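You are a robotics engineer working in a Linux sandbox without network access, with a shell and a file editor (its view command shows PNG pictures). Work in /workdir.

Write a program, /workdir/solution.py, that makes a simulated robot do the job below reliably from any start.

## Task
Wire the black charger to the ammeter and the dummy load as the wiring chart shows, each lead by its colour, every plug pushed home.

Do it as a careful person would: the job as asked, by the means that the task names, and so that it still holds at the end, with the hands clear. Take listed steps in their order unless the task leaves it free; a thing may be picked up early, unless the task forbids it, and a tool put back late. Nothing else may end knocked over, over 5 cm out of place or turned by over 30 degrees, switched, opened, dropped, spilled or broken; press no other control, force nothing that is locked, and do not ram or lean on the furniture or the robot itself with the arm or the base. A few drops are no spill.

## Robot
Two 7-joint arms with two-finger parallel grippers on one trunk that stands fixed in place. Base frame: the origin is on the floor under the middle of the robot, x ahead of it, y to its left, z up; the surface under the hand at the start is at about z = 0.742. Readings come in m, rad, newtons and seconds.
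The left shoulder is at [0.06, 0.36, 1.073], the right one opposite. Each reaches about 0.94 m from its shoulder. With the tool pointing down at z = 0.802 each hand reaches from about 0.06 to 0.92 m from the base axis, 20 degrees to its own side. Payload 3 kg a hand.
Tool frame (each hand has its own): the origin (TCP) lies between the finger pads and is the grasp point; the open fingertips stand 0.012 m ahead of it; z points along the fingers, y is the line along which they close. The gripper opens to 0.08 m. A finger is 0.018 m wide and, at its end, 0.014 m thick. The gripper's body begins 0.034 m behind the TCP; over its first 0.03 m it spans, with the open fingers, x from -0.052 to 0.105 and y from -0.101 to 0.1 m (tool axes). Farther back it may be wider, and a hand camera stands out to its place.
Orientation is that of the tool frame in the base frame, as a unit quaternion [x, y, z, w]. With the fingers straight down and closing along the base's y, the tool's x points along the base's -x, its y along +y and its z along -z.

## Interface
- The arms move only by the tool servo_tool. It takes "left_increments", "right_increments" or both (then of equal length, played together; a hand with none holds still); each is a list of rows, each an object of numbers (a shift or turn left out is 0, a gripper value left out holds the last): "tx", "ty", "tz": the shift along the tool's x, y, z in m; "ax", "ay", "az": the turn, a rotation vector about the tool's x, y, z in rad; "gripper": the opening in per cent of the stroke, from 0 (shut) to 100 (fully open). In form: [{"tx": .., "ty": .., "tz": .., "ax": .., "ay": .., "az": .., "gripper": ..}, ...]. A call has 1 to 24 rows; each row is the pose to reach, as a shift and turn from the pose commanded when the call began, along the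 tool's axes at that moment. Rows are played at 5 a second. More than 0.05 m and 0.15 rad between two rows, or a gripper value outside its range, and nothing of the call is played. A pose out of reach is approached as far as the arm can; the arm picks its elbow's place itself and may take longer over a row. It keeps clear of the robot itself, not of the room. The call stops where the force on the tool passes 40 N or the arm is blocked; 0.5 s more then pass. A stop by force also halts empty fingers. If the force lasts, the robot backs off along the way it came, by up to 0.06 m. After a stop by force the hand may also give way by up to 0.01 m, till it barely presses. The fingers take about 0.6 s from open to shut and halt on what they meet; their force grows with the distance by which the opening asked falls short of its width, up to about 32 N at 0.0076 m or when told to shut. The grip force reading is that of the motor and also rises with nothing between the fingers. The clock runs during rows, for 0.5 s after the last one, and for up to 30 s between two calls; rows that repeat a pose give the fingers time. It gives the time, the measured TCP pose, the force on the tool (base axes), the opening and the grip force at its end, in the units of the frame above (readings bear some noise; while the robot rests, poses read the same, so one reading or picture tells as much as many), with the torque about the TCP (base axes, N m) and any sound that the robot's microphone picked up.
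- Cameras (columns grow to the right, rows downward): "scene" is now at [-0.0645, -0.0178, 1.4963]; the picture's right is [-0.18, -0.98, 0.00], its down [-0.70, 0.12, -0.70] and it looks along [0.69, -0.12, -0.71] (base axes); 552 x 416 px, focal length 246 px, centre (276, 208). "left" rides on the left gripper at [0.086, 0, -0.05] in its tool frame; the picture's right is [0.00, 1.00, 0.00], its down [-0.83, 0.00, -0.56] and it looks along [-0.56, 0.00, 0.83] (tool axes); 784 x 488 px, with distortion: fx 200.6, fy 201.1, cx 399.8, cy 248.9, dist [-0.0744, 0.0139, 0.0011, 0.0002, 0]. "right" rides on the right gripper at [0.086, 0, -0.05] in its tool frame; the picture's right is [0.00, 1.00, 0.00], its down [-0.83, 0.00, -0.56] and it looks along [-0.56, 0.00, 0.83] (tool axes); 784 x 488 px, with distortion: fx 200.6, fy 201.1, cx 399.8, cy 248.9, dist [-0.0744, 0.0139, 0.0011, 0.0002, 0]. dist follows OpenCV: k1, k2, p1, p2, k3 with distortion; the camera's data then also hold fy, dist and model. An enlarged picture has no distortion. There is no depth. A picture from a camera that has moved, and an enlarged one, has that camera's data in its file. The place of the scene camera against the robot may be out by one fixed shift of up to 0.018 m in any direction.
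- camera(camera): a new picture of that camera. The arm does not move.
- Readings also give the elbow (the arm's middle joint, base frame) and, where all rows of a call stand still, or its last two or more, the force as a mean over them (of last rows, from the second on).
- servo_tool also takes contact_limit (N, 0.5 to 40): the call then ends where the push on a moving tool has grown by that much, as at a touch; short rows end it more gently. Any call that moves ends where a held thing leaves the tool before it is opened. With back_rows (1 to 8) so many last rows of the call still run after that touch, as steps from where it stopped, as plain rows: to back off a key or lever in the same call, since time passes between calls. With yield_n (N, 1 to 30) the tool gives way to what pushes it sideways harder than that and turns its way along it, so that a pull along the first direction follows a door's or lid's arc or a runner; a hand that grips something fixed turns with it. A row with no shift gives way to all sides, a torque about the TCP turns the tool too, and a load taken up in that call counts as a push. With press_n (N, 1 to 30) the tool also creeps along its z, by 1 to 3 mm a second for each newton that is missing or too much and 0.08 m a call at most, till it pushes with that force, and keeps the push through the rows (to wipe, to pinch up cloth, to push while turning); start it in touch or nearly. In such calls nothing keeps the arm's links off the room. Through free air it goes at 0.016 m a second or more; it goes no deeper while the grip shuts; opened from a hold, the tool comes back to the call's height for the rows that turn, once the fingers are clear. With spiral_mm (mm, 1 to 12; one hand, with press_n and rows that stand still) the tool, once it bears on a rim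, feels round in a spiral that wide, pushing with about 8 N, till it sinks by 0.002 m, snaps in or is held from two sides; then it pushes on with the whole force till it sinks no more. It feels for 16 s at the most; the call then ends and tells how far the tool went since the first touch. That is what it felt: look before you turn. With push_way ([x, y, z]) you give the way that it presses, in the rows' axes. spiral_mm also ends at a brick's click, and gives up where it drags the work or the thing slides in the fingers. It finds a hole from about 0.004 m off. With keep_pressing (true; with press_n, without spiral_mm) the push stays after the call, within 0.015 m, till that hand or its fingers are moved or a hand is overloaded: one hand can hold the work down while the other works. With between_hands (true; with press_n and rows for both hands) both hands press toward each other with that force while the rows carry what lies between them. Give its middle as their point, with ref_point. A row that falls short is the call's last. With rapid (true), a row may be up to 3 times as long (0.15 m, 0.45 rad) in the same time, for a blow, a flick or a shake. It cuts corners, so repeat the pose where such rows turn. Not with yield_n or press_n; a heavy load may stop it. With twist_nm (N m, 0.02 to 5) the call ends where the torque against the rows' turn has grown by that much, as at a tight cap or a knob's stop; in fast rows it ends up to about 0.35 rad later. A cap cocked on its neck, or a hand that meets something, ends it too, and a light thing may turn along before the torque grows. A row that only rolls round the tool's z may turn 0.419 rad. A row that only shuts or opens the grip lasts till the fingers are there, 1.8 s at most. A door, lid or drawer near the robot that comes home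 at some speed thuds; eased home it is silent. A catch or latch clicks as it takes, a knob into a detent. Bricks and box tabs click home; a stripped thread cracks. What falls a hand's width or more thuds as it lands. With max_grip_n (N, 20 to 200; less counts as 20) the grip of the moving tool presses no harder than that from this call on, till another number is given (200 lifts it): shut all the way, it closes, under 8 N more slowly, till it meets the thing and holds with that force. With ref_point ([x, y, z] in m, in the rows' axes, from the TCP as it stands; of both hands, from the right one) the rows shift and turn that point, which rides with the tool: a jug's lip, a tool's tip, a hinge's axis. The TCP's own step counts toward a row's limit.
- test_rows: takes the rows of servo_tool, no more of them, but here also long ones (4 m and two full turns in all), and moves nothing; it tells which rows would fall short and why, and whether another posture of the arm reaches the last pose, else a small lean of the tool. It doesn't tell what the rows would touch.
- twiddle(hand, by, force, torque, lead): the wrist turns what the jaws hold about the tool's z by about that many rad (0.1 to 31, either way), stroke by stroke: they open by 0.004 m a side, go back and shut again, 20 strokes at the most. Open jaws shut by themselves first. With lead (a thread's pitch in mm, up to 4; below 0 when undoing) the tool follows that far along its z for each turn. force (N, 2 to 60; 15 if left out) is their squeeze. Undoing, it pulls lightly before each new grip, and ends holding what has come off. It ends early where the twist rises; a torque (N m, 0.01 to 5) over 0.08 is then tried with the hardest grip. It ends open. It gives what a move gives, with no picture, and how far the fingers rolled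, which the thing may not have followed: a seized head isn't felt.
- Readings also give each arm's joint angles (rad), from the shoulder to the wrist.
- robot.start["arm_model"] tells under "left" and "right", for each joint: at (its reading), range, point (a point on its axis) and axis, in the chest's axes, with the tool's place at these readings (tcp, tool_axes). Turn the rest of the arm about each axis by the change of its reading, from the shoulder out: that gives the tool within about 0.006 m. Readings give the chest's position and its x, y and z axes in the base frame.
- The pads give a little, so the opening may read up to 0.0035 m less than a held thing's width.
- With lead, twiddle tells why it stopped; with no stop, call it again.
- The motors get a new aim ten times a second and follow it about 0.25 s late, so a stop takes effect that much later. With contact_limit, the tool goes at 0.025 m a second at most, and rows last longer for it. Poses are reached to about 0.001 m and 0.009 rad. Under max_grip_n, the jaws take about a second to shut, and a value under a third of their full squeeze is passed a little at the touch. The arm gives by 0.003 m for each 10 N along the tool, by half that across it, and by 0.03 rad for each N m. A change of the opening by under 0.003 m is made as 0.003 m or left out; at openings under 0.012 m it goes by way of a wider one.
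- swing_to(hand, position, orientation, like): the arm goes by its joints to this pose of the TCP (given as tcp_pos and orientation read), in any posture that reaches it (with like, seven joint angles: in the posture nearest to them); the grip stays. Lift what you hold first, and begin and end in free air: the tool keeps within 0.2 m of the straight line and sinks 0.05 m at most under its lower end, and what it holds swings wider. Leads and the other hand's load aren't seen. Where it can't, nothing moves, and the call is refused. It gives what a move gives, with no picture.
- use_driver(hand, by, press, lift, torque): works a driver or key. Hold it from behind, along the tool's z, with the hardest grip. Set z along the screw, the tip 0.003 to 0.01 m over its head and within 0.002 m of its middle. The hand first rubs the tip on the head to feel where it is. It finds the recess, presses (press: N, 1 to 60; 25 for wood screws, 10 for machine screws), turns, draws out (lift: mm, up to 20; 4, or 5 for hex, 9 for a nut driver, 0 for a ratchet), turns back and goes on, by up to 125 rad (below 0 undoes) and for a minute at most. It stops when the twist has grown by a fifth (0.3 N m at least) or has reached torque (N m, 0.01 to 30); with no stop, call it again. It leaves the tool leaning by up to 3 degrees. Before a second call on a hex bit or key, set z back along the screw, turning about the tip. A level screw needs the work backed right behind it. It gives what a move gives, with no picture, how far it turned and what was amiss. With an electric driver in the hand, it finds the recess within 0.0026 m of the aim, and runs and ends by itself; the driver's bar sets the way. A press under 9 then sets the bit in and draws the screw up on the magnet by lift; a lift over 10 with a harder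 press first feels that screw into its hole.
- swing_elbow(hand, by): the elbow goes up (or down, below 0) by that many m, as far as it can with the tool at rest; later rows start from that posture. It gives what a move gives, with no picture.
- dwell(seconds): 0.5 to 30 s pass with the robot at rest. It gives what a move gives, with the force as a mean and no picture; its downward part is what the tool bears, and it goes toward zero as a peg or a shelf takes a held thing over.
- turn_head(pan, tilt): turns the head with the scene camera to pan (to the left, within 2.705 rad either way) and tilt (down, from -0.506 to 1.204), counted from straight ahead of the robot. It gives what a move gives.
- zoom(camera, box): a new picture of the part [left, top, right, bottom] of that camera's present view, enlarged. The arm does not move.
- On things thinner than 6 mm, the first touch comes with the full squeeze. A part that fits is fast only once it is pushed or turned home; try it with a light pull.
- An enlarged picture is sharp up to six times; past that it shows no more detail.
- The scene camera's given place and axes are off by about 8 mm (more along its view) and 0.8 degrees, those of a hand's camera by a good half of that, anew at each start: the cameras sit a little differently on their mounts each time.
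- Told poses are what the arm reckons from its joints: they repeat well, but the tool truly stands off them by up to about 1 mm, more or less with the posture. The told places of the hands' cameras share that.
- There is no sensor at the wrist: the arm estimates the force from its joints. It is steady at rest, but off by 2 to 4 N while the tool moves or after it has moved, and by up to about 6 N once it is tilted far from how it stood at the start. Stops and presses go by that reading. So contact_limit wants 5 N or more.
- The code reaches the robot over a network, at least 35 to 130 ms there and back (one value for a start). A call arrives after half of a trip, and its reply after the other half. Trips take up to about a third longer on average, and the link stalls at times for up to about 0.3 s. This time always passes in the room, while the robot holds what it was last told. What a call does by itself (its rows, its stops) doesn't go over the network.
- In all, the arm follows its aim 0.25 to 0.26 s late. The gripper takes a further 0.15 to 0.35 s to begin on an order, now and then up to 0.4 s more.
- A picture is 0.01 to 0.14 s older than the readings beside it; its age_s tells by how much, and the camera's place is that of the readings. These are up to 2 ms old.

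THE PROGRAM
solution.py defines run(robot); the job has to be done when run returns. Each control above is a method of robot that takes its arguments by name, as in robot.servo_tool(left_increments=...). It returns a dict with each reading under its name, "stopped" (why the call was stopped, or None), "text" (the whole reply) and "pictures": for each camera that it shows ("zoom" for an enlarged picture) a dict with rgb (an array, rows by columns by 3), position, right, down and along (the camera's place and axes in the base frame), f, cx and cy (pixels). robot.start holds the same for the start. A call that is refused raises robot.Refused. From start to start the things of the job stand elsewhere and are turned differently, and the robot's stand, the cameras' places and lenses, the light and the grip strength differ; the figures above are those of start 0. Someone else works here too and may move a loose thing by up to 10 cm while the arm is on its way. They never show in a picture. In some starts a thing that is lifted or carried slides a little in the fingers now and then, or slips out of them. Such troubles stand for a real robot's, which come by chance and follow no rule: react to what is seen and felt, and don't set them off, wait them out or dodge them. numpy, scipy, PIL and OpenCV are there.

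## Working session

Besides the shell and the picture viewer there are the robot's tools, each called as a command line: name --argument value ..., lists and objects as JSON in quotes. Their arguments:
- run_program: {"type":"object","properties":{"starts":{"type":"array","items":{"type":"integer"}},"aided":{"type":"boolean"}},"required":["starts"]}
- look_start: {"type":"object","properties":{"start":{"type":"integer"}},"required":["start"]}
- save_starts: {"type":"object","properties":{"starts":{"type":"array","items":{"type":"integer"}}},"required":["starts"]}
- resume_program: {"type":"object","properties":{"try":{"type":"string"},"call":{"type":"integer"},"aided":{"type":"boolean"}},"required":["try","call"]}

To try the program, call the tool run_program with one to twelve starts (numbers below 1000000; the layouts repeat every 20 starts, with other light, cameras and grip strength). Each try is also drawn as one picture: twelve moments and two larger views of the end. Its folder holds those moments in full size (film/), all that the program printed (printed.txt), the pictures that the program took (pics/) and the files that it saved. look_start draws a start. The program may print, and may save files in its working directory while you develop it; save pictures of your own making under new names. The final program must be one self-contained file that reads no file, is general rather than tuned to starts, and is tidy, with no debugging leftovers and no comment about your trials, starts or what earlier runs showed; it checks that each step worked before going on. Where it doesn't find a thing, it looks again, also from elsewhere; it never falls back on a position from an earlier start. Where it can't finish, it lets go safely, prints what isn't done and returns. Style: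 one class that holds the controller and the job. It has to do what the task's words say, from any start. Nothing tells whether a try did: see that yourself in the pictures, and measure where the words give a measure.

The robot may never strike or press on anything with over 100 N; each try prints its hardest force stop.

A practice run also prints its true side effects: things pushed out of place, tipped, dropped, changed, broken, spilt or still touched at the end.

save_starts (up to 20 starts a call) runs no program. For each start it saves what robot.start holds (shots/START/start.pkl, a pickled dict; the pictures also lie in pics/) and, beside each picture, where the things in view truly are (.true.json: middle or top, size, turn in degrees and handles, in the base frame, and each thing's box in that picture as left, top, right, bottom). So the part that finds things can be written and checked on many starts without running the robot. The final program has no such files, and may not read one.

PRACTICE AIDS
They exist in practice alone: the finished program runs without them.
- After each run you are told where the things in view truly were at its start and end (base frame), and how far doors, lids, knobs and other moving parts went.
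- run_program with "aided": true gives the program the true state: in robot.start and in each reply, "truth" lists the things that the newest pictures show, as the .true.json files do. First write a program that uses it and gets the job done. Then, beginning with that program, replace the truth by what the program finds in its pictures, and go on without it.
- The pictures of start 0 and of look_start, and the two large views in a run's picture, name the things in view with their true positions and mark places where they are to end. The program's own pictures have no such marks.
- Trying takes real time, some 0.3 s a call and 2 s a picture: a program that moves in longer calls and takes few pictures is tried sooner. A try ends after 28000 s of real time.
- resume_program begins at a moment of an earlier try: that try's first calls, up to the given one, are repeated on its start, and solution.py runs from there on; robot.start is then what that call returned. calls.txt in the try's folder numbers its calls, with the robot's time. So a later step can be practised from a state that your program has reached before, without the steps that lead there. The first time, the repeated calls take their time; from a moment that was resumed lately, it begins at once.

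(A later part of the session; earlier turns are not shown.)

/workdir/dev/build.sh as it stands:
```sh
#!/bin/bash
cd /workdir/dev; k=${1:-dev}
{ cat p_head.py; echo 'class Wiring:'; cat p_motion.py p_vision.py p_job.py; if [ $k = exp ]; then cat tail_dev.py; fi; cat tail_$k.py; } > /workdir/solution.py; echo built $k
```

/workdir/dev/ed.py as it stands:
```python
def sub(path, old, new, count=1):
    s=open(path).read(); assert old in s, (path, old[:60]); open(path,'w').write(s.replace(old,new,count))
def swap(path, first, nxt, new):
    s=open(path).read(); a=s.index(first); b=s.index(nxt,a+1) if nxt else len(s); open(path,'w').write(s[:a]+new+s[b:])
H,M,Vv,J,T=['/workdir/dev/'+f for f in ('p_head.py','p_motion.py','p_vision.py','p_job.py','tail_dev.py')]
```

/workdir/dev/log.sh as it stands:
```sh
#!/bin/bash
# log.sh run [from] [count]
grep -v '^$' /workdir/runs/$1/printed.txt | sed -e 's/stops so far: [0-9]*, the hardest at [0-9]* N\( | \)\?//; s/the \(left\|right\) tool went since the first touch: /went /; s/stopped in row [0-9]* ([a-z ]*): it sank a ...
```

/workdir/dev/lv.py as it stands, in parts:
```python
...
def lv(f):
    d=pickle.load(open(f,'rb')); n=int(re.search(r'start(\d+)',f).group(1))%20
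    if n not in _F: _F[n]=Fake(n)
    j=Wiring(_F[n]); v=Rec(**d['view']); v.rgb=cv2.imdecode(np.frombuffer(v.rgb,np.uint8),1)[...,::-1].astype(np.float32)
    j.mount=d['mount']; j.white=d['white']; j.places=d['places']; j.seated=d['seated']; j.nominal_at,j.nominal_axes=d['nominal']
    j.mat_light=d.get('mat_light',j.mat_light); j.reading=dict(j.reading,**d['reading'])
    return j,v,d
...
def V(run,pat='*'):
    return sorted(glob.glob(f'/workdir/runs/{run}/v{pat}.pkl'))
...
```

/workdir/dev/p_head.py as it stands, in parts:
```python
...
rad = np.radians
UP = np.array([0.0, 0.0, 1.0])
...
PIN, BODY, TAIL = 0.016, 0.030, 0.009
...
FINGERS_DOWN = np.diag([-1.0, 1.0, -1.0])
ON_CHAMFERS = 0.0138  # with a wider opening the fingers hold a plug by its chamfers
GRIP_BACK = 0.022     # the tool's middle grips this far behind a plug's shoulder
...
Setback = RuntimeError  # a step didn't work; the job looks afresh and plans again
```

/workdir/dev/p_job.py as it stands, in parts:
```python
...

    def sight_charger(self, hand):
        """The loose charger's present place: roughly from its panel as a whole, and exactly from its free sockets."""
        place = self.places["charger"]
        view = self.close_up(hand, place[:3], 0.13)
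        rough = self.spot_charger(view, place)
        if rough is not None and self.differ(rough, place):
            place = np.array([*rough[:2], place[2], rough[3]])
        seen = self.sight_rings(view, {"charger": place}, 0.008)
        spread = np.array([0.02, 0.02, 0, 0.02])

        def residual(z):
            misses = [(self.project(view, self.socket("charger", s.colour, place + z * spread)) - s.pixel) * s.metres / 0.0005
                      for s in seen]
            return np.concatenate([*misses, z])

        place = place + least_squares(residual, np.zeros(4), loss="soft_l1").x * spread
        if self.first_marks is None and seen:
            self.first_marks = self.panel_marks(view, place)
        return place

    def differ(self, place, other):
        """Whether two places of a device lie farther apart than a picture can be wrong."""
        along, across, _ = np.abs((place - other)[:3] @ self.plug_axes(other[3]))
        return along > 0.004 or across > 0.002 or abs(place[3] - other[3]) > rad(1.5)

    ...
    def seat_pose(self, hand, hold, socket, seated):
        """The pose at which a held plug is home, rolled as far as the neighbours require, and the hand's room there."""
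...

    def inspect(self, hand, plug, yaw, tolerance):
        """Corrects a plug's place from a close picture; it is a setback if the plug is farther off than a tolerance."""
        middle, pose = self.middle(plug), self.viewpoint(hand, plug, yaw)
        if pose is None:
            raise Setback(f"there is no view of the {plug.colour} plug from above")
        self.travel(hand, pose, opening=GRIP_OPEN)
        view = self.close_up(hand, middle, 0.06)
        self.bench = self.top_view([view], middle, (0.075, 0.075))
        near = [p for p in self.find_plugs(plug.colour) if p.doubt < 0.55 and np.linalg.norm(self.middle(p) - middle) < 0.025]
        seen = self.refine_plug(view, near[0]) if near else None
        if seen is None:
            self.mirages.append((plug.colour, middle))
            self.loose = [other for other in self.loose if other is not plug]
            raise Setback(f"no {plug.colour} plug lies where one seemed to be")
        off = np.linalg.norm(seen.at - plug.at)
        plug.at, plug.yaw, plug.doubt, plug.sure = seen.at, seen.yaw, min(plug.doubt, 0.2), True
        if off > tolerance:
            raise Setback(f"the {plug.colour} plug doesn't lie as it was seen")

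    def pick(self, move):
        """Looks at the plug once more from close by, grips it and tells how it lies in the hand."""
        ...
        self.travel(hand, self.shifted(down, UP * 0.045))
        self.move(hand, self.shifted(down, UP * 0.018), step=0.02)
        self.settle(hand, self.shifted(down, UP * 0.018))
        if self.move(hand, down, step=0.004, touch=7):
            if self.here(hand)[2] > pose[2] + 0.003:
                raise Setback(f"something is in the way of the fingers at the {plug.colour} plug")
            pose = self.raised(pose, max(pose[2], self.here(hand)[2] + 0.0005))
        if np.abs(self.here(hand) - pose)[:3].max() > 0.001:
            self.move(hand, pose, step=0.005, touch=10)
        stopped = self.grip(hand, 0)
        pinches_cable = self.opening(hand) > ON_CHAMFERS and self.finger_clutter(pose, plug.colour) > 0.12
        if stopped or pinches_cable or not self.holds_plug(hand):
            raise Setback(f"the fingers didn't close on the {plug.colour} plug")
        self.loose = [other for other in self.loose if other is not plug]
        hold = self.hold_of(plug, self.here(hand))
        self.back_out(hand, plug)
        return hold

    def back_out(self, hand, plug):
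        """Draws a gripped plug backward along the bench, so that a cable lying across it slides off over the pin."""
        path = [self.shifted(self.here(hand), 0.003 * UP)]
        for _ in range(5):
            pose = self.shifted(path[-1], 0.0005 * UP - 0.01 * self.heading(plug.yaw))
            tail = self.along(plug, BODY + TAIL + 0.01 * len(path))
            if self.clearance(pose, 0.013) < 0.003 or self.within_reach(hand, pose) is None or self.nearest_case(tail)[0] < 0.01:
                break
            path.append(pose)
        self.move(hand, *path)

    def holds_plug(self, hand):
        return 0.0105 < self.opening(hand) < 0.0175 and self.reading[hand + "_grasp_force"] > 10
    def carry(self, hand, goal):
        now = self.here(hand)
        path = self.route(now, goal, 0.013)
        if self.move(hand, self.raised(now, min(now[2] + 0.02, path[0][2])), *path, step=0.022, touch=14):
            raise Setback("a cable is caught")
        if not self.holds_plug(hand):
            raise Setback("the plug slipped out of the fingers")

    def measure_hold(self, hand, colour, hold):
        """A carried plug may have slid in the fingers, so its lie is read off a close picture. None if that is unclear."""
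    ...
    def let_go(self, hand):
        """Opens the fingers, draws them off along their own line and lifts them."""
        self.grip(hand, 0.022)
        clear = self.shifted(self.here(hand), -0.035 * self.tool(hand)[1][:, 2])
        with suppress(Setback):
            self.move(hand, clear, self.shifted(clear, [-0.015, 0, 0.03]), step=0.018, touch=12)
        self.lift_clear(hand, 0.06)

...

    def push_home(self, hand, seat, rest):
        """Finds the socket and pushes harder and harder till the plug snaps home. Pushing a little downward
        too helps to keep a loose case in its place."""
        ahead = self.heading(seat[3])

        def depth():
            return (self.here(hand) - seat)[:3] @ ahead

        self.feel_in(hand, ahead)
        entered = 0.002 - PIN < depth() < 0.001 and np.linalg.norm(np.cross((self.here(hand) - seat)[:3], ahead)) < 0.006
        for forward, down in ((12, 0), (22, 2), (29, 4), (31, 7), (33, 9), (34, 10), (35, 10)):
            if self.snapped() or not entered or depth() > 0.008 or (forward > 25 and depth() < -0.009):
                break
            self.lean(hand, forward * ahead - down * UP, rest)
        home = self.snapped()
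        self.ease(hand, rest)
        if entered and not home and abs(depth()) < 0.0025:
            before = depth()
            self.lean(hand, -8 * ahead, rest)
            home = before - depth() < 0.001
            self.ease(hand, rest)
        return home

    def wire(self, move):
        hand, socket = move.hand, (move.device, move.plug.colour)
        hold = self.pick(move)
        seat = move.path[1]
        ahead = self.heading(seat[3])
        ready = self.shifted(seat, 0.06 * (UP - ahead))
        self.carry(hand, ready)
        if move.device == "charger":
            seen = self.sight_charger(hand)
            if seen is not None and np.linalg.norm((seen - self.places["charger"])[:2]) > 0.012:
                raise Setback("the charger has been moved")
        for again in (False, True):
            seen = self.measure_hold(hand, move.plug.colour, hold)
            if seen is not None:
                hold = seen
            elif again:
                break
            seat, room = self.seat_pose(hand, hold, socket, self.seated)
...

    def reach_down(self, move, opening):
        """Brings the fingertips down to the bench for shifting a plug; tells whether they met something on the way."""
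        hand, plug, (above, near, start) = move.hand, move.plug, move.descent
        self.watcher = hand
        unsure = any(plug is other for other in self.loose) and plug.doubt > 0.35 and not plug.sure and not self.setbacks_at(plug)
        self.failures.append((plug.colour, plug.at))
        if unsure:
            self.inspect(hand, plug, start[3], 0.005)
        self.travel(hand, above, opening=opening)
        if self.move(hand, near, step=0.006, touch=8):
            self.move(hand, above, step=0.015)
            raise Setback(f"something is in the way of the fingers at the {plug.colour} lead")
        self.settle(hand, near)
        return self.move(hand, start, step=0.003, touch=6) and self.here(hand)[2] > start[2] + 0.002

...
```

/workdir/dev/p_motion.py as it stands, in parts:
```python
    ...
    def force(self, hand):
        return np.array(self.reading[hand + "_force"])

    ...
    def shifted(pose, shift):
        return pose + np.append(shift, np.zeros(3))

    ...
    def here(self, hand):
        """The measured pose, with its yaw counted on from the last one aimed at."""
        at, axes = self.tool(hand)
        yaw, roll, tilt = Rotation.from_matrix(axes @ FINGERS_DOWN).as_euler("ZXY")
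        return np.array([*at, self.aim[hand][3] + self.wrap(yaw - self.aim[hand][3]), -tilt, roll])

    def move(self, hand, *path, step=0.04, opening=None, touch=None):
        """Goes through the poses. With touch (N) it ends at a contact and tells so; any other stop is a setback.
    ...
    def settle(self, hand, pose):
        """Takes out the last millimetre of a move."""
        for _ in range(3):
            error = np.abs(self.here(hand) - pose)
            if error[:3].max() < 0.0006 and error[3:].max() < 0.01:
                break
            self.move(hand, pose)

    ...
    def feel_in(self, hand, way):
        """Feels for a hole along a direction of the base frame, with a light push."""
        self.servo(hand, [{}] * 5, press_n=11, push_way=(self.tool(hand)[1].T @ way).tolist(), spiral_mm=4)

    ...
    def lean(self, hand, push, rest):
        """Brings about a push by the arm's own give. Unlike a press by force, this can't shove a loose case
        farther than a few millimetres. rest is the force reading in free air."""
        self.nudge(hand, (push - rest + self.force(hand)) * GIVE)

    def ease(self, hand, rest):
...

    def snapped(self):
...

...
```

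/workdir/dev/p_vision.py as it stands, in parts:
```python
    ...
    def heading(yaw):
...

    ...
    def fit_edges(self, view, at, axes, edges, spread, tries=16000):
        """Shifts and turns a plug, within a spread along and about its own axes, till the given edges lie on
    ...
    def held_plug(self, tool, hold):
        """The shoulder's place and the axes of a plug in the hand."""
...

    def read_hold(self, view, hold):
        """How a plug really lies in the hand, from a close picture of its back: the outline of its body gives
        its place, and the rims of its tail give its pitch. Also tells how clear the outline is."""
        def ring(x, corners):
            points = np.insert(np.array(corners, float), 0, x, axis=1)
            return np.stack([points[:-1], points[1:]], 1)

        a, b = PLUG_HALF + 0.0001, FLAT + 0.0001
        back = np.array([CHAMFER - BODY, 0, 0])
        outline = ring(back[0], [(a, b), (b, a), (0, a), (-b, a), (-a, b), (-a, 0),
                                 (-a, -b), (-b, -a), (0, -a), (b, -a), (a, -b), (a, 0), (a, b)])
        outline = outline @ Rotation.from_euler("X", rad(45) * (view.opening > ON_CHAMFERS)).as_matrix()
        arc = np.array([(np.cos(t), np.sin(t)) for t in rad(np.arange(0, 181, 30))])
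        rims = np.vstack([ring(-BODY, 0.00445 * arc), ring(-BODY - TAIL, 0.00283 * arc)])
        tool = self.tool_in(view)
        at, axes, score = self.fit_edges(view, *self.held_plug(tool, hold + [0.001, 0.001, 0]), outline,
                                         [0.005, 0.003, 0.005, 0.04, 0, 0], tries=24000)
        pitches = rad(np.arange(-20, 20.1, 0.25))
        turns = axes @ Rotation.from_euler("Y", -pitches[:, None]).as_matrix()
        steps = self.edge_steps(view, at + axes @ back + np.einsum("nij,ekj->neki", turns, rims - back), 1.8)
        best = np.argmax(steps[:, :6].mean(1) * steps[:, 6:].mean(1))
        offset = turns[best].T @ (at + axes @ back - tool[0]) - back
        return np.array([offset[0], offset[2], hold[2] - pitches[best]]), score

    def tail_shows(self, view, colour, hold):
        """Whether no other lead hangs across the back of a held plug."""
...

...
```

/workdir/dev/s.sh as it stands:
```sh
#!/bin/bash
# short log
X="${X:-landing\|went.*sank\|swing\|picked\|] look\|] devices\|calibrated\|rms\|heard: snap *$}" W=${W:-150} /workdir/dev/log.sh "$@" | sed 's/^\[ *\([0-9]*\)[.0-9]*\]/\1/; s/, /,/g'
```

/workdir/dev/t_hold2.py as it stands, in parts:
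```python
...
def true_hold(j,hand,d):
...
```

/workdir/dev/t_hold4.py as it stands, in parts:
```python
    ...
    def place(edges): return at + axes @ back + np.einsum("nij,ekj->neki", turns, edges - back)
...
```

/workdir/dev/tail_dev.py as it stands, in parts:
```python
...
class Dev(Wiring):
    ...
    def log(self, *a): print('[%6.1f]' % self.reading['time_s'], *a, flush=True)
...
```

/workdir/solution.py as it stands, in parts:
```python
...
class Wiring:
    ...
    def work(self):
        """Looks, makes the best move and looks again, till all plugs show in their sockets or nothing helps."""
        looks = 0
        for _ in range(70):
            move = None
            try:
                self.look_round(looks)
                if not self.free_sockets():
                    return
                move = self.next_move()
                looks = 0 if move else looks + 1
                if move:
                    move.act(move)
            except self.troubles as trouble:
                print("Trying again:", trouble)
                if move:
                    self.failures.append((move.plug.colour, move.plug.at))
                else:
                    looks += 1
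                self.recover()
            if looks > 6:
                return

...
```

```bash
cd /workdir/dev; python3 - <<'E'
from ed import *
sub(H,"ON_CHAMFERS = 0.0138  # with a wider opening the fingers hold a plug by its chamfers","ON_EDGES = 0.0138     # with a wider opening the fingers hold a plug by its edges")
sub(J,"ON_CHAMFERS","ON_EDGES")
sub(Vv,'''        outline = outline @ Rotation.from_euler("X", rad(45) * (view.opening > ON_CHAMFERS)).as_matrix()
''','''        roll = rad(np.interp(view.opening, (0.0121, 0.0156, 0.0168, 0.0175), (0, 19, 29, 45))) * (view.opening > ON_EDGES)
''')
sub(Vv,'''        at, axes, score = self.fit_edges(view, *self.held_plug(tool, hold + [0.001, 0.001, 0]), outline,
                                         [0.005, 0.003, 0.005, 0.04, 0, 0], tries=24000)
''','''        fits = [self.fit_edges(view, *self.held_plug(tool, hold + [0.001, 0.001, 0]), outline @ Rotation.from_euler("X", turn).as_matrix(),
                               [0.005, 0.003, 0.005, 0.04, 0, 0], tries=24000) for turn in {roll, -roll}]
        at, axes, score = max(fits, key=lambda fit: fit[2])
''')
sub(J,"""        self.move(hand, *path)

    def holds_plug""","""        self.move(hand, *path, touch=7)

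    def holds_plug""")
sub(J,"self.move(hand, pose, step=0.005, touch=10)","self.move(hand, pose, step=0.005, touch=8)")
swap(J,"    def push_home","    def reach_down",'''    def push_home(self, hand, seat, rest):
        """Finds the socket and pushes harder and harder till the plug snaps home, or till it is plain that the
        case gives way instead. Pushing a little downward too helps to keep a loose case in its place."""
        ahead = self.heading(seat[3])

        def depth():
            return (self.here(hand) - seat)[:3] @ ahead

        self.feel_in(hand, ahead)
        entered = 0.002 - PIN < depth() < 0.001 and np.linalg.norm(np.cross((self.here(hand) - seat)[:3], ahead)) < 0.006
        deepest = min(depth() + 0.011, 0.008)
        for forward, down in ((12, 0), (22, 2), (29, 4), (31, 7), (33, 9), (34, 10), (35, 10)):
            if self.snapped() or not entered or depth() > deepest or (forward > 25 and depth() < -0.009):
                break
            self.lean(hand, forward * ahead - down * UP, rest)
        home = self.snapped()
        self.ease(hand, rest)
        if entered and not home and abs(depth()) < 0.0025:
            before = depth()
            self.lean(hand, -8 * ahead, rest)
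            home = before - depth() < 0.001
            self.ease(hand, rest)
        return home

    def follow_charger(self, hand):
        """Notes where the charger now stands if it has shifted; it is a setback if it has gone far."""
        before, seen = self.places["charger"], self.sight_charger(hand)
        if self.differ(seen, before):
            self.places["charger"] = seen
        if np.linalg.norm((seen - before)[:2]) > 0.025:
            raise Setback("the charger has been moved")

    def wire(self, move):
        hand, socket = move.hand, (move.device, move.plug.colour)
        hold = self.pick(move)
        ready = self.shifted(move.path[1], 0.06 * (UP - self.heading(move.path[1][3])))
        self.carry(hand, ready)
        for again in (False, True):
            if move.device == "charger":
                self.follow_charger(hand)
            seen = self.measure_hold(hand, move.plug.colour, hold)
            if seen is not None:
                hold = seen
            elif again:
                break
            seat, room = self.seat_pose(hand, hold, socket, self.seated)
            if room < -0.0015:
                raise Setback(f"the hand has no room at the {socket[1]} socket of the {socket[0]}")
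            ahead = self.heading(seat[3])
            before = self.shifted(seat, -(PIN + 0.005) * ahead)
            self.move(hand, self.shifted(before, -0.015 * ahead + 0.01 * UP), self.shifted(before, -0.012 * ahead), step=0.018)
            self.move(hand, before, step=0.004, touch=10)
            self.settle(hand, before)
            home = self.push_home(hand, seat, self.force(hand))
            if move.device == "charger":
                self.places["charger"][:3] += np.clip((self.here(hand) - seat)[:3] @ ahead - 0.001, 0, 0.012) * ahead
            if home:
                self.seated.add(socket)
                self.failures = [failure for failure in self.failures if failure[0] != socket[1]]
                self.let_go(hand)
                return
            self.move(hand, self.shifted(self.here(hand), -0.025 * ahead), step=0.005)
            self.move(hand, ready, step=0.018)
        raise Setback(f"the {socket[1]} plug didn't go into the {socket[0]}")

''')
sub(T,"    def inspect(self","""    def sight_charger(self, hand):
        b = self.places['charger'].copy(); p = super().sight_charger(hand)
        if self.differ(p, b): self.log('  CHARGER moved', ((p - b)[:2] * 1000).round(1), np.degrees(p - b)[3].round(1))
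        return p
    def inspect(self""")
E
./build.sh dev; cat > t_h3.py <<'E'
from t_hold2 import *
ims=[]
for n in (87,88,95,96,79):
    f=V('035_start14','%03d_*'%n)[0]
    if 'hold' not in f: continue
    j,v,d=lv(f); j.aim[v.hand]=np.zeros(6); h,s=j.read_hold(v,d['hold']); th=true_hold(j,v.hand,d)
    print(n,v.opening,(h*K).round(1),((h-th)*K).round(1),round(s,2),j.tail_shows(v,'red',h))
E
ls t_hold*; python3 t_h3.py
```

```text
built dev
t_hold.py
t_hold2.py
t_hold3.py
t_hold4.py
87 0.0164 [ 22.  -10.4  27.5] [0.1 0.  0.5] 1.63 True
88 0.0121 [ 20.7 -12.1  24.2] [0.5 0.4 0.2] 1.57 True
95 0.0168 [22.5 -9.9 27.5] [0.5 0.8 0.8] 1.6 True
96 0.0121 [ 25.7 -13.5  49.5] [ 6.3 -2.8 33.2] 1.34 True
79 0.0121 [ 21.2 -12.2  27.7] [0.  0.1 0.3] 1.72 True
```

```bash
cd /workdir/runs; for f in 01[6-9]*/printed.txt 02[7-9]*/printed.txt 03[015]*/printed.txt; do echo -n "${f%%/*}:$(grep -c ' look ' $f)/$(grep -c Trying $f)/$(grep END $f | sed 's/[^0-9. ]//g; s/  */ /g') "; done | sed 's/_start/s/g'
```

```text
016s13:60/1/1963.9 5 016s17:27/9/1129.6 8 016s2:17/0/ 620.1 8 016s5:20/5/ 751.4 8 017s10:11/1/ 520.1 8 017s11:15/1/ 622.4 8 017s12:19/3/ 739.4 8 017s7:18/3/ 879.1 8 018s14:21/3/ 755.5 6 018s15:14/1/ 658.1 8 018s16:20/2/ 661.8 7 018s18:33/16/1249.0 8 018s19:16/2/ 708.1 8 019s14:0/0/ 027s13:19/2/ 884.6 8 027s14:36/9/ 762.5 5 027s16:56/24/1137.8 6 027s18:26/2/ 714.5 7 028s14:6/1/ 713.9 8 029s18:5/0/ 783.3 8 030s16:5/1/1065.1 8 031s1:15/1/ 732.8 8 031s8:14/0/ 832.7 8 031s9:29/6/ 931.5 6 035s14:42/21/2291.8 7 035s2:15/0/ 817.9 8 035s8:17/2/1009.6 8 035s9:20/3/ 935.5 8 
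```

```bash
cd /workdir/dev; python3 - <<'E'
from ed import *
sub(J,"for _ in range(70):","for _ in range(50):")
E
./build.sh dev; python3 -c "import ast;ast.parse(open('/workdir/solution.py').read())"; awk 'length>138' ../solution.py | grep -v "self.log\|Dev\." | head
```

```text
built dev
        fits = [self.fit_edges(view, *self.held_plug(tool, hold + [0.001, 0.001, 0]), outline @ Rotation.from_euler("X", turn).as_matrix(),
        pickle.dump(dict(view=d, mount=dict(self.mount), white=dict(self.white), mat_light=dict(self.mat_light), places=dict(self.places), seated=set(self.seated), truth=self.truth,
                        ex = [x for x in r['text'].split('\n') if not x.startswith(('left', 'right', 'chest', 'head', 'time', 'stops so far'))]
                        if ex: outer.log('   *', ' | '.join(x.split('; the commanded')[0][:110] for x in ex), '@' + next(f.name for f in traceback.extract_stack()[::-1] if f.name not in ('f', 'servo', 'move', 'nudge', 'lean')))
        return np.array([sh[0] * np.cos(pitch) + sh[2] * np.sin(pitch), -sh[0] * np.sin(pitch) + sh[2] * np.cos(pitch), pose[4] - pitch]), c[1]
        self.leans.append('%.0f/%.0f@%.1f' % (*(F.T @ (rest - self.force(hand)))[:2], (F.T @ (self.here(hand) - self.seat)[:3])[0] * 1000))
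```

run_program --starts '[34,33,36,38]' --aided true

```text
start 34: the program ran to its end; ended at 741 s after 331 calls; force stops 0; side effects: none; picture: runs/036_start34/film.png
truly, at the start (base frame, m): red test lead middle [0.362, -0.248, 0.739]; red banana plug middle [0.433, -0.117, 0.748], turned -135.0 degrees; red banana plug middle [0.47, -0.145, 0.748], turned 158.0 degrees; black test lead middle [0.518, -0.214, 0.744]; black banana plug middle [0.549, -0.067, 0.748], turned -110.0 degrees; black banana plug middle [0.592, -0.083, 0.748], turned -112.0 degrees; yellow test lead middle [0.559, 0.189, 0.744]; yellow banana plug middle [0.495, 0.052, 0.748], turned -126.0 degrees; yellow banana plug middle [0.539, 0.039, 0.748], turned -106.0 degrees; green test lead middle [0.448, 0.125, 0.744]; green banana plug middle [0.434, -0.017, 0.748], turned -100.0 degrees; green banana plug middle [0.479, -0.026, 0.748], turned -85.0 degrees; nut spinner middle [0.55, 0.362, 0.757], turned 0.0 degrees; tested charger middle [0.747, 0.153, 0.786], turned -76.0 degrees; brown return box left front ear middle [0.457, -0.45, 0.741], turned to -0.0 degrees (shut 90.0, open 0.0); brown return box left side middle [0.526, -0.449, 0.741], turned to 0.0 degrees (shut 90.0, open 0.0)
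truly, at the end (base frame, m): red test lead middle [0.485, 0.033, 0.764]; red banana plug middle [0.617, 0.081, 0.784], turned 118.0 degrees; red banana plug middle [0.643, -0.001, 0.784], turned -79.0 degrees; black test lead middle [0.525, -0.044, 0.765]; black banana plug middle [0.606, 0.124, 0.783], turned -109.0 degrees; black banana plug middle [0.643, -0.244, 0.784], turned -93.0 degrees; yellow test lead middle [0.562, -0.004, 0.774]; yellow banana plug middle [0.643, -0.049, 0.784], turned 90.0 degrees; yellow banana plug middle [0.642, -0.156, 0.784], turned 88.0 degrees; green test lead middle [0.512, -0.033, 0.76]; green banana plug middle [0.643, -0.2, 0.784], turned -109.0 degrees; green banana plug middle [0.598, 0.167, 0.784], turned 59.0 degrees; brown return box inner wall middle [0.413, -0.55, 0.741], turned to 0.0 degrees (shut 90.0, open 0.0); brown return box wall top middle [0.435, -0.55, 0.741], turned to -0.0 degrees (shut 90.0, open 0.0); brown return box front wall middle [0.458, -0.55, 0.741], turned to -0.0 degrees (shut 90.0, open 0.0); brown return box left front ear middle [0.457, -0.45, 0.741], turned to -0.0 degrees (shut 90.0, open 0.0)
truly, parts that move: brown return box left front ear turns from 90 (shut) to 0 (open) degrees: -0 at the start, -0 to -0 on the way, -0 at the end; brown return box left side turns from 90 (shut) to 0 (open) degrees: 0 at the start, 0 to 0 on the way, 0 at the end; brown return box left back ear turns from 90 (shut) to 0 (open) degrees: 0 at the start, 0 to 0 on the way, 0 at the end; brown return box inner wall turns from 90 (shut) to 0 (open) degrees: 0 at the start, 0 to 0 on the way, 0 at the end; brown return box wall top turns from 90 (shut) to 0 (open) degrees: -0 at the start, -0 to -0 on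 the way, -0 at the end; brown return box front wall turns from 90 (shut) to 0 (open) degrees: -0 at the start, -0 to -0 on the way, -0 at the end; brown return box left lid wing turns from 90 (shut) to 0 (open) degrees: 0 at the start, 0 to 0 on the way, 0 at the end



















































































































































































































































































































































































































































































































































































































































































































































































































































































































































































































































































































































































































































































































































































































































































































































































































































































































































































































































































































































































































































































































































































































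












































































































































































































































































































































































end

start 33: the program ran to its end; ended at 1189 s after 509 calls; force stops 0; side effects: none; picture: runs/036_start33/film.png
truly, at the start (base frame, m): red test lead middle [0.408, -0.208, 0.744]; red banana plug middle [0.405, -0.058, 0.748], turned -96.0 degrees; red banana plug middle [0.45, -0.064, 0.748], turned -99.0 degrees; black test lead middle [0.58, -0.166, 0.744]; black banana plug middle [0.588, -0.033, 0.748], turned -76.0 degrees; black banana plug middle [0.633, -0.024, 0.748], turned -83.0 degrees; yellow test lead middle [0.67, 0.213, 0.744]; yellow banana plug middle [0.578, 0.094, 0.748], turned -119.0 degrees; yellow banana plug middle [0.618, 0.072, 0.748], turned -119.0 degrees; green test lead middle [0.384, 0.171, 0.744]; green banana plug middle [0.4, 0.021, 0.748], turned -34.0 degrees; green banana plug middle [0.445, 0.033, 0.748], turned -43.0 degrees; brown return box left back ear middle [0.593, -0.399, 0.741], turned to 0.0 degrees (shut 90.0, open 0.0); brown return box left lid wing middle [0.659, -0.41, 0.741], turned to 0.0 degrees (shut 90.0, open 0.0); brown return box left side middle [0.526, -0.399, 0.741], turned to 0.0 degrees (shut 90.0, open 0.0); nut spinner middle [0.549, 0.412, 0.757], turned 0.0 degrees
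truly, at the end (base frame, m): red test lead middle [0.57, 0.092, 0.763]; red banana plug middle [0.643, 0.049, 0.783], turned 110.0 degrees; red banana plug middle [0.708, 0.148, 0.784], turned 98.0 degrees; black test lead middle [0.598, -0.004, 0.773]; black banana plug middle [0.644, -0.194, 0.784], turned -104.0 degrees; black banana plug middle [0.703, 0.191, 0.784], turned 94.0 degrees; yellow test lead middle [0.551, 0.006, 0.774]; yellow banana plug middle [0.643, -0.106, 0.784], turned -73.0 degrees; yellow banana plug middle [0.643, 0.001, 0.783], turned -84.0 degrees; green test lead middle [0.566, 0.045, 0.796]; green banana plug middle [0.643, -0.15, 0.784], turned 98.0 degrees; green banana plug middle [0.696, 0.235, 0.784], turned 100.0 degrees; brown return box inner wall middle [0.413, -0.5, 0.741], turned to 0.0 degrees (shut 90.0, open 0.0); brown return box wall top middle [0.435, -0.5, 0.741], turned to -0.0 degrees (shut 90.0, open 0.0); brown return box front wall middle [0.458, -0.5, 0.741], turned to -0.0 degrees (shut 90.0, open 0.0); blue bus bar middle [0.479, 0.505, 0.755], turned 93.0 degrees
truly, parts that move: brown return box left back ear turns from 90 (shut) to 0 (open) degrees: 0 at the start, 0 to 0 on the way, 0 at the end; brown return box left lid wing turns from 90 (shut) to 0 (open) degrees: 0 at the start, 0 to 0 on the way, 0 at the end; brown return box left side turns from 90 (shut) to 0 (open) degrees: 0 at the start, 0 to 0 on the way, 0 at the end; brown return box inner wall turns from 90 (shut) to 0 (open) degrees: 0 at the start, 0 to 0 on the way, 0 at the end; brown return box wall top turns from 90 (shut) to 0 (open) degrees: -0 at the start, -0 to -0 on the way, -0 at the end; brown return box front wall turns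 from 90 (shut) to 0 (open) degrees: -0 at the start, -0 to -0 on the way, -0 at the end; brown return box right front ear turns from 90 (shut) to 0 (open) degrees: -0 at the start, -0 to -0 on the way, -0 at the end; brown return box left front ear turns from 90 (shut) to 0 (open) degrees: -0 at the start, -0 to -0 on the way, -0 at the end








































































































































































































































































































































































































































































































































































































































































































































































































































































































































































































































































































































































































































































































































































































































































































































































































































































































































































































































































































































































































































































































































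























































































































































































































































































































































































































































end

start 36: the program ran to its end; ended at 879 s after 387 calls; force stops 0; side effects: none; picture: runs/036_start36/film.png
truly, at the start (base frame, m): red test lead middle [0.438, -0.224, 0.743]; red banana plug middle [0.486, -0.081, 0.748], turned -166.0 degrees; red banana plug middle [0.526, -0.102, 0.748], turned -168.0 degrees; black test lead middle [0.636, -0.234, 0.744]; black banana plug middle [0.636, -0.111, 0.748], turned -62.0 degrees; black banana plug middle [0.677, -0.091, 0.748], turned -71.0 degrees; yellow test lead middle [0.645, 0.176, 0.744]; yellow banana plug middle [0.603, 0.031, 0.748], turned -97.0 degrees; yellow banana plug middle [0.649, 0.025, 0.748], turned -98.0 degrees; green test lead middle [0.419, 0.211, 0.741]; green banana plug middle [0.486, 0.076, 0.748], turned -48.0 degrees; green banana plug middle [0.523, 0.103, 0.748], turned 19.0 degrees; tested charger middle [0.776, 0.192, 0.786], turned -72.0 degrees; nut spinner middle [0.599, 0.362, 0.757], turned 0.0 degrees; brown return box left side middle [0.576, -0.449, 0.741], turned to 0.0 degrees (shut 90.0, open 0.0); brown return box left front ear middle [0.507, -0.449, 0.741], turned to -0.0 degrees (shut 90.0, open 0.0)
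truly, at the end (base frame, m): red test lead middle [0.533, 0.045, 0.767]; red banana plug middle [0.66, 0.104, 0.784], turned -42.0 degrees; red banana plug middle [0.693, -0.001, 0.784], turned -81.0 degrees; black test lead middle [0.572, -0.058, 0.783]; black banana plug middle [0.646, 0.146, 0.784], turned -142.0 degrees; black banana plug middle [0.694, -0.244, 0.784], turned -104.0 degrees; yellow test lead middle [0.566, -0.078, 0.768]; yellow banana plug middle [0.693, -0.156, 0.784], turned 87.0 degrees; yellow banana plug middle [0.693, -0.049, 0.784], turned 79.0 degrees; green test lead middle [0.559, -0.027, 0.763]; green banana plug middle [0.693, -0.2, 0.784], turned 103.0 degrees; green banana plug middle [0.632, 0.187, 0.784], turned 83.0 degrees; brown return box inner wall middle [0.463, -0.55, 0.741], turned to 0.0 degrees (shut 90.0, open 0.0); brown return box wall top middle [0.485, -0.55, 0.741], turned to -0.0 degrees (shut 90.0, open 0.0); brown return box front wall middle [0.508, -0.55, 0.741], turned to -0.0 degrees (shut 90.0, open 0.0); brown return box left front ear middle [0.507, -0.449, 0.741], turned to -0.0 degrees (shut 90.0, open 0.0)
truly, parts that move: brown return box left side turns from 90 (shut) to 0 (open) degrees: 0 at the start, 0 to 0 on the way, 0 at the end; brown return box left front ear turns from 90 (shut) to 0 (open) degrees: -0 at the start, -0 to -0 on the way, -0 at the end; brown return box left back ear turns from 90 (shut) to 0 (open) degrees: 0 at the start, 0 to 0 on the way, 0 at the end; brown return box inner wall turns from 90 (shut) to 0 (open) degrees: 0 at the start, 0 to 0 on the way, 0 at the end; brown return box wall top turns from 90 (shut) to 0 (open) degrees: -0 at the start, -0 to -0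 on the way, -0 at the end; brown return box front wall turns from 90 (shut) to 0 (open) degrees: -0 at the start, -0 to -0 on the way, -0 at the end; brown return box left lid wing turns from 90 (shut) to 0 (open) degrees: 0 at the start, 0 to 0 on the way, 0 at the end
















































































































































































































































































































































































































































































































































































































































































































































































































































































































































































































































































































































































































































































































































































































































































































































































































































































































































































































































































































































































































































































































































































































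















































































































































































































































































































































































end

start 38: the program ran to its end; ended at 987 s after 432 calls; force stops 0; side effects: none; picture: runs/036_start38/film.png
truly, at the start (base frame, m): red test lead middle [0.264, -0.323, 0.742]; red banana plug middle [0.283, -0.174, 0.748], turned 179.0 degrees; red banana plug middle [0.327, -0.187, 0.748], turned -174.0 degrees; black test lead middle [0.453, -0.337, 0.744]; black banana plug middle [0.41, -0.193, 0.748], turned -80.0 degrees; black banana plug middle [0.456, -0.186, 0.748], turned -75.0 degrees; yellow test lead middle [0.466, 0.186, 0.744]; yellow banana plug middle [0.435, 0.063, 0.748], turned -128.0 degrees; yellow banana plug middle [0.472, 0.036, 0.748], turned -122.0 degrees; green test lead middle [0.324, 0.124, 0.744]; green banana plug middle [0.325, -0.026, 0.748], turned -80.0 degrees; green banana plug middle [0.371, -0.019, 0.748], turned -81.0 degrees; tested charger middle [0.713, 0.149, 0.786], turned -92.0 degrees; brown return box left lid wing middle [0.559, -0.46, 0.741], turned to 0.0 degrees (shut 90.0, open 0.0); brown return box left back ear middle [0.493, -0.449, 0.741], turned to 0.0 degrees (shut 90.0, open 0.0); brown return box left side middle [0.426, -0.449, 0.741], turned to -0.0 degrees (shut 90.0, open 0.0)
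truly, at the end (base frame, m): red test lead middle [0.431, 0.089, 0.758]; red banana plug middle [0.543, -0.001, 0.784], turned 125.0 degrees; red banana plug middle [0.573, 0.109, 0.784], turned 89.0 degrees; black test lead middle [0.461, -0.041, 0.762]; black banana plug middle [0.574, 0.153, 0.784], turned 105.0 degrees; black banana plug middle [0.543, -0.244, 0.783], turned -160.0 degrees; yellow test lead middle [0.439, -0.036, 0.757]; yellow banana plug middle [0.543, -0.049, 0.783], turned 60.0 degrees; yellow banana plug middle [0.544, -0.156, 0.784], turned 85.0 degrees; green test lead middle [0.461, 0.004, 0.764]; green banana plug middle [0.543, -0.2, 0.784], turned 87.0 degrees; green banana plug middle [0.576, 0.197, 0.784], turned 33.0 degrees; blue bus bar middle [0.379, 0.455, 0.755], turned 93.0 degrees; brown return box front wall middle [0.358, -0.55, 0.741], turned to -0.0 degrees (shut 90.0, open 0.0); brown return box wall top middle [0.335, -0.55, 0.741], turned to 0.0 degrees (shut 90.0, open 0.0); brown return box inner wall middle [0.313, -0.55, 0.741], turned to 0.0 degrees (shut 90.0, open 0.0)
truly, parts that move: brown return box left lid wing turns from 90 (shut) to 0 (open) degrees: 0 at the start, 0 to 0 on the way, 0 at the end; brown return box left back ear turns from 90 (shut) to 0 (open) degrees: 0 at the start, 0 to 0 on the way, 0 at the end; brown return box left side turns from 90 (shut) to 0 (open) degrees: -0 at the start, -0 to -0 on the way, -0 at the end; brown return box front wall turns from 90 (shut) to 0 (open) degrees: -0 at the start, -0 to -0 on the way, -0 at the end; brown return box wall top turns from 90 (shut) to 0 (open) degrees: -0 at the start, -0 to -0 on the way, 0 at the end; brown return box inner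 wall turns from 90 (shut) to 0 (open) degrees: -0 at the start, -0 to -0 on the way, 0 at the end; brown return box left front ear turns from 90 (shut) to 0 (open) degrees: 0 at the start, 0 to 0 on the way, -0 at the end

































































































































































































































































































































































































































































































































































































































































































































































































































































































































































































































































































































































































































































































































































































































































































































































































































































































































































































































































































































































































































































































































































































































































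






























































































































































































































































































































end
```

```bash
cd /workdir; export X='landing\|went.*sank\|swing\|picked\|] devices\|calibrated\|rms\|heard: snap *|* *@\|INSERT True\| hold \|] look'; W=150 dev/s.sh 036_start34; echo; W=150 dev/s.sh 036_start33
```

```text
52 MOVE draw black right c1.17 [[0.549,-0.196,73,8,0],[0.481,-0.276,73,8,0]] v16 stuck b 6s
62 WIDTH 0.002 44.7 [ 0.5492 -0.1963 0.7553]
91 MOVE wire yellow left ammeter c2.08 [[0.499,0.062,-106,27,0],[0.633,-0.05,-0,27,0]] v20 stuck 7s
146 MOVE relay yellow left c0.45 [[0.542,0.044,-109,8,0],[0.542,0.182,-44,8,0]] v26 stuck 3s
197 MOVE wire yellow right load c1.38 [[0.541,0.182,-23,27,0],[0.633,-0.157,0,27,0]] v31 stuck 6s
259 MOVE wire black right load c1.39 [[0.536,-0.18,75,27,0],[0.633,-0.245,0,27,0]] v37 stuck 3s
322 MOVE wire black right charger c2.50 [[0.546,-0.077,69,22,0],[0.604,0.116,14,22,0]] v43 stuck 2s
382 MOVE wire green left charger c3.94 [[0.482,-0.016,-100,27,0],[0.592,0.158,14,27,0]] v50 stuck 5s
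401 * TOUCH row 14 @carry
Trying again: a cable is caught
407 * TOUCH row 1 @recover
415 * TOUCH row 2 @let_go
417 * TOUCH row 1 @lift_clear
418 * TOUCH row 5 @lift_clear
421 * TOUCH row 3 @lift_clear
427 * TOUCH row 1 @lift_clear
429 LOW after lift [0.4842 0.0946 0.8766] [ 17.4 -10. -9.3]
439 CHARGER moved [-5.8 4.6] -1.4
439 MOVE draw green left c1.03 [[0.453,0.138,-72,8,0],[0.369,0.201,-72,8,0]] v55 stuck g 5s
453 WIDTH 0.002 44.1 [0.4521 0.1379 0.756 ]
474 MOVE wire green left charger c2.59 [[0.444,0.12,-67,27,0],[0.587,0.164,13,27,0]] v59 stuck 3s
529 MOVE wire green left load c3.29 [[0.434,-0.005,-80,27,0],[0.633,-0.201,0,27,0]] v66 stuck 3s
605 MOVE wire red right charger c2.99 [[0.428,-0.126,52,22,0],[0.607,0.078,13,22,0]] v72 stuck 10s
677 MOVE wire red left ammeter c1.63 [[0.463,-0.154,37,31,0],[0.632,-0.002,-0,31,3]] v79 stuck 9s
741 END seated 8
end

43 MOVE rake yellow left c0.69 [[0.606,0.105,-0,12,0],[0.523,0.105,-0,12,0]] v16 stuck yybb 4s
80 MOVE tow yellow right c5.08 [[0.506,0.12,33,8,0],[0.459,-0.397,70,8,0],[0.499,-0.177,70,8,0]] v20 stuck yybb 6s
159 * TOUCH row 5 @lay_down
175 CHARGER moved [ 0.4 -2.9] -0.0
175 MOVE rake black right c1.46 [[0.61,-0.045,-0,20,0],[0.557,-0.045,-0,20,0]] v25 stuck bb 4s
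212 MOVE relay black left c0.38 [[0.53,-0.037,-47,8,0],[0.502,0.044,-158,8,0]] v29 stuck b 8s
271 MOVE rake black right c2.29 [[0.633,-0.107,-0,33,0],[0.5,-0.106,-0,33,0]] v34 stuck b 8s
315 MOVE wire yellow left ammeter c0.37 [[0.615,0.049,20,27,0],[0.632,0.001,-0,27,0]] v38 stuck 6s
358 MOVE wire yellow left load c2.82 [[0.458,-0.173,-131,27,0],[0.632,-0.106,0,27,0]] v44 stuck 4s
414 INSERT False [ 4.7 1.1 -0.4] 9/-3@-3.2 17/-4@-2.5 22/-2@-0.5 25/-1@1.1 26/-2@2.7 30/-1@3.9 32/-1@4.7 3/9@4.7 2/6@4.7 3/1@4.7
Trying again: the yellow plug didn't go into the load
422 * TOUCH row 23 @recover
455 MOVE rake black right c1.05 [[0.578,-0.02,-0,12,0],[0.543,-0.036,-0,12,0]] v51 stuck b 9s
487 MOVE wire yellow left load c1.02 [[0.532,-0.195,-30,27,0],[0.632,-0.106,0,27,0]] v55 stuck 8s
541 MOVE wire black left load c1.82 [[0.498,0.037,50,27,0],[0.633,-0.194,0,27,0]] v61 stuck 3s
612 MOVE wire red right ammeter c3.26 [[0.403,-0.069,76,27,0],[0.633,0.049,-0,27,0]] v67 stuck 8s
685 MOVE relay red left c1.24 [[0.45,-0.066,-104,8,0],[0.505,0.07,-136,8,0]] v73 stuck 6s
700 * TOUCH row 1 @back_out
701 * TOUCH row 7 @carry
Trying again: a cable is caught
711 * TOUCH row 5 @recover
728 MOVE relay red left c0.29 [[0.535,0.082,76,-20,0],[0.505,0.165,22,-20,0]] v78 stuck 3s
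770 MOVE wire red left charger c2.60 [[0.506,0.151,63,27,0],[0.695,0.147,9,27,-30]] v83 stuck 3s
830 MOVE wire green left load c4.09 [[0.394,0.029,-73,27,0],[0.633,-0.15,0,27,0]] v90 stuck 2s
876 INSERT False [-9.8 0.2 -2.6] 10/-4@-10.5 15/-4@-9.6 3/4@-9.8 1/3@-9.8
Trying again: the green plug didn't go into the load
890 * TOUCH row 2 @recover
911 MOVE relay black left c0.45 [[0.523,-0.019,-69,8,0],[0.469,0.127,-114,8,0]] v97 stuck 2s
941 * TOUCH row 5 @lay_down
965 MOVE wire black right charger c2.42 [[0.467,0.119,72,27,0],[0.689,0.186,9,27,-6]] v102 stuck 6s
999 * went [0.0073,0.0035,-0.0008] @feel_in
1043 CHARGER moved [-0.7 4.1] -1.0
1054 MOVE wire green left load c1.76 [[0.459,-0.064,13,27,0],[0.633,-0.15,0,27,0]] v109 stuck 11s
1119 MOVE wire green right charger c2.83 [[0.463,0.049,-13,27,0],[0.686,0.23,8,27,15]] v115 stuck 4s
1189 END seated 8
end
```

```bash
cd /workdir; export X='landing\|went.*sank\|swing\|picked\|] devices\|calibrated\|rms\|heard: snap *|* *@\|INSERT True\| hold \|] look'; W=150 dev/s.sh 036_start36; echo; W=150 dev/s.sh 036_start38
```

```text
46 MOVE rake yellow left c0.72 [[0.626,0.051,18,12,0],[0.562,0.029,18,12,0]] v16 stuck yybb 3s
85 MOVE tow yellow right c5.34 [[0.536,0.03,59,8,0],[0.509,-0.442,70,8,0],[0.549,-0.222,70,8,0]] v20 stuck yybb 6s
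178 CHARGER moved [ 0.8 -2. ] -0.1
178 MOVE rake black right c1.29 [[0.664,-0.13,0,20,0],[0.615,-0.108,0,20,0]] v25 stuck bb 4s
216 MOVE relay black left c0.73 [[0.591,-0.11,-43,8,0],[0.535,-0.004,-136,8,0]] v29 stuck b 7s
274 MOVE draw black right c1.33 [[0.617,-0.208,19,8,0],[0.539,-0.299,19,8,0]] v34 stuck b 8s
284 WIDTH 0.0022 35.2 [ 0.6168 -0.208 0.7552]
304 MOVE rake black right c0.71 [[0.644,-0.227,0,12,0],[0.606,-0.227,0,12,0]] v38 stuck b 4s
343 MOVE wire yellow left ammeter c0.63 [[0.634,0.01,33,27,0],[0.682,-0.048,-0,27,0]] v42 stuck 6s
389 MOVE wire yellow left load c1.96 [[0.554,-0.22,-117,27,0],[0.682,-0.156,0,27,0]] v48 stuck 3s
457 MOVE wire black right load c1.19 [[0.591,-0.216,84,27,0],[0.683,-0.244,0,27,0]] v54 stuck 8s
513 MOVE wire black right charger c1.56 [[0.531,-0.02,80,27,0],[0.634,0.142,18,27,0]] v60 stuck 3s
580 MOVE wire green left charger c2.09 [[0.517,0.112,-55,27,0],[0.621,0.184,18,27,0]] v67 stuck 13s
644 MOVE wire green right load c2.05 [[0.48,0.084,-52,22,0],[0.684,-0.2,0,22,0]] v74 stuck 6s
708 MOVE draw red right c1.11 [[0.448,-0.181,43,8,0],[0.403,-0.181,43,8,0]] v80 stuck 6s
725 WIDTH 0.0024 34.8 [ 0.4472 -0.1805 0.7557]
750 MOVE wire red left charger c1.76 [[0.476,-0.13,28,27,0],[0.649,0.101,18,27,0]] v84 stuck 5s
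812 MOVE wire red left ammeter c2.44 [[0.532,-0.118,49,31,0],[0.682,-0.002,-0,31,6]] v91 stuck 2s
879 END seated 8
end

54 MOVE relay black left c0.26 [[0.412,-0.193,-86,8,0],[0.405,-0.123,-136,8,0]] v16 stuck yb 8s
109 MOVE rake black right c0.65 [[0.482,-0.188,0,12,0],[0.448,-0.204,0,12,0]] v21 stuck yb 7s
142 MOVE rake yellow left c0.85 [[0.477,0.075,-0,12,0],[0.477,-0.008,-0,12,0]] v25 stuck y 5s
177 MOVE rake yellow right c0.66 [[0.509,-0.047,-0,12,0],[0.462,-0.024,-0,12,0]] v29 stuck y 6s
212 MOVE wire yellow left ammeter c1.64 [[0.442,0.072,-127,27,0],[0.533,-0.049,-0,27,0]] v33 stuck 7s
270 MOVE relay yellow left c0.69 [[0.44,-0.02,-134,8,0],[0.459,-0.078,-22,8,0]] v39 stuck 4s
318 MOVE draw yellow left c1.16 [[0.43,0.004,-68,8,0],[0.431,0.079,-68,8,0]] v44 stuck y 5s
335 WIDTH 0.0025 35.4 [0.4304 0.0035 0.7559]
355 MOVE wire yellow left load c1.62 [[0.437,-0.022,-91,27,0],[0.532,-0.156,0,27,0]] v48 stuck 3s
431 MOVE wire black right load c1.74 [[0.431,-0.2,113,22,0],[0.534,-0.244,0,22,0]] v54 stuck 5s
491 MOVE wire black right charger c3.42 [[0.401,-0.131,67,27,0],[0.564,0.152,-2,27,0]] v60 stuck 3s
564 MOVE relay red left c0.30 [[0.283,-0.177,-108,8,0],[0.323,-0.119,-158,8,0]] v67 stuck 6s
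612 MOVE wire red left ammeter c1.81 [[0.315,-0.124,32,27,0],[0.533,-0.001,-0,27,0]] v72 stuck 3s
675 MOVE wire red right charger c3.36 [[0.388,-0.133,66,22,0],[0.564,0.113,-2,22,-18]] v78 stuck 7s
750 MOVE wire green left load c4.20 [[0.369,-0.008,-80,27,0],[0.532,-0.2,0,27,0]] v85 stuck 6s
Trying again: other leads lie over the green plug
762 MOVE draw green left c1.24 [[0.359,0.061,-83,8,0],[0.36,0.166,-83,8,0]] v90 stuck 3s
776 WIDTH 0.0022 35.5 [0.3595 0.0612 0.756 ]
797 MOVE wire green left load c3.85 [[0.368,0.097,-86,27,0],[0.532,-0.2,0,27,0]] v94 stuck 2s
Trying again: other leads lie over the green plug
810 MOVE rake green left c0.99 [[0.387,0.16,-0,12,0],[0.328,0.133,-0,12,0]] v99 stuck 3s
848 MOVE wire green left charger c3.88 [[0.344,0.079,-61,22,0],[0.567,0.196,-2,22,0]] v103 stuck 2s
862 * TOUCH row 5 @back_out
912 MOVE wire green left load c4.09 [[0.324,-0.015,-80,27,0],[0.532,-0.2,0,27,0]] v110 stuck 1s
987 END seated 8
end
```

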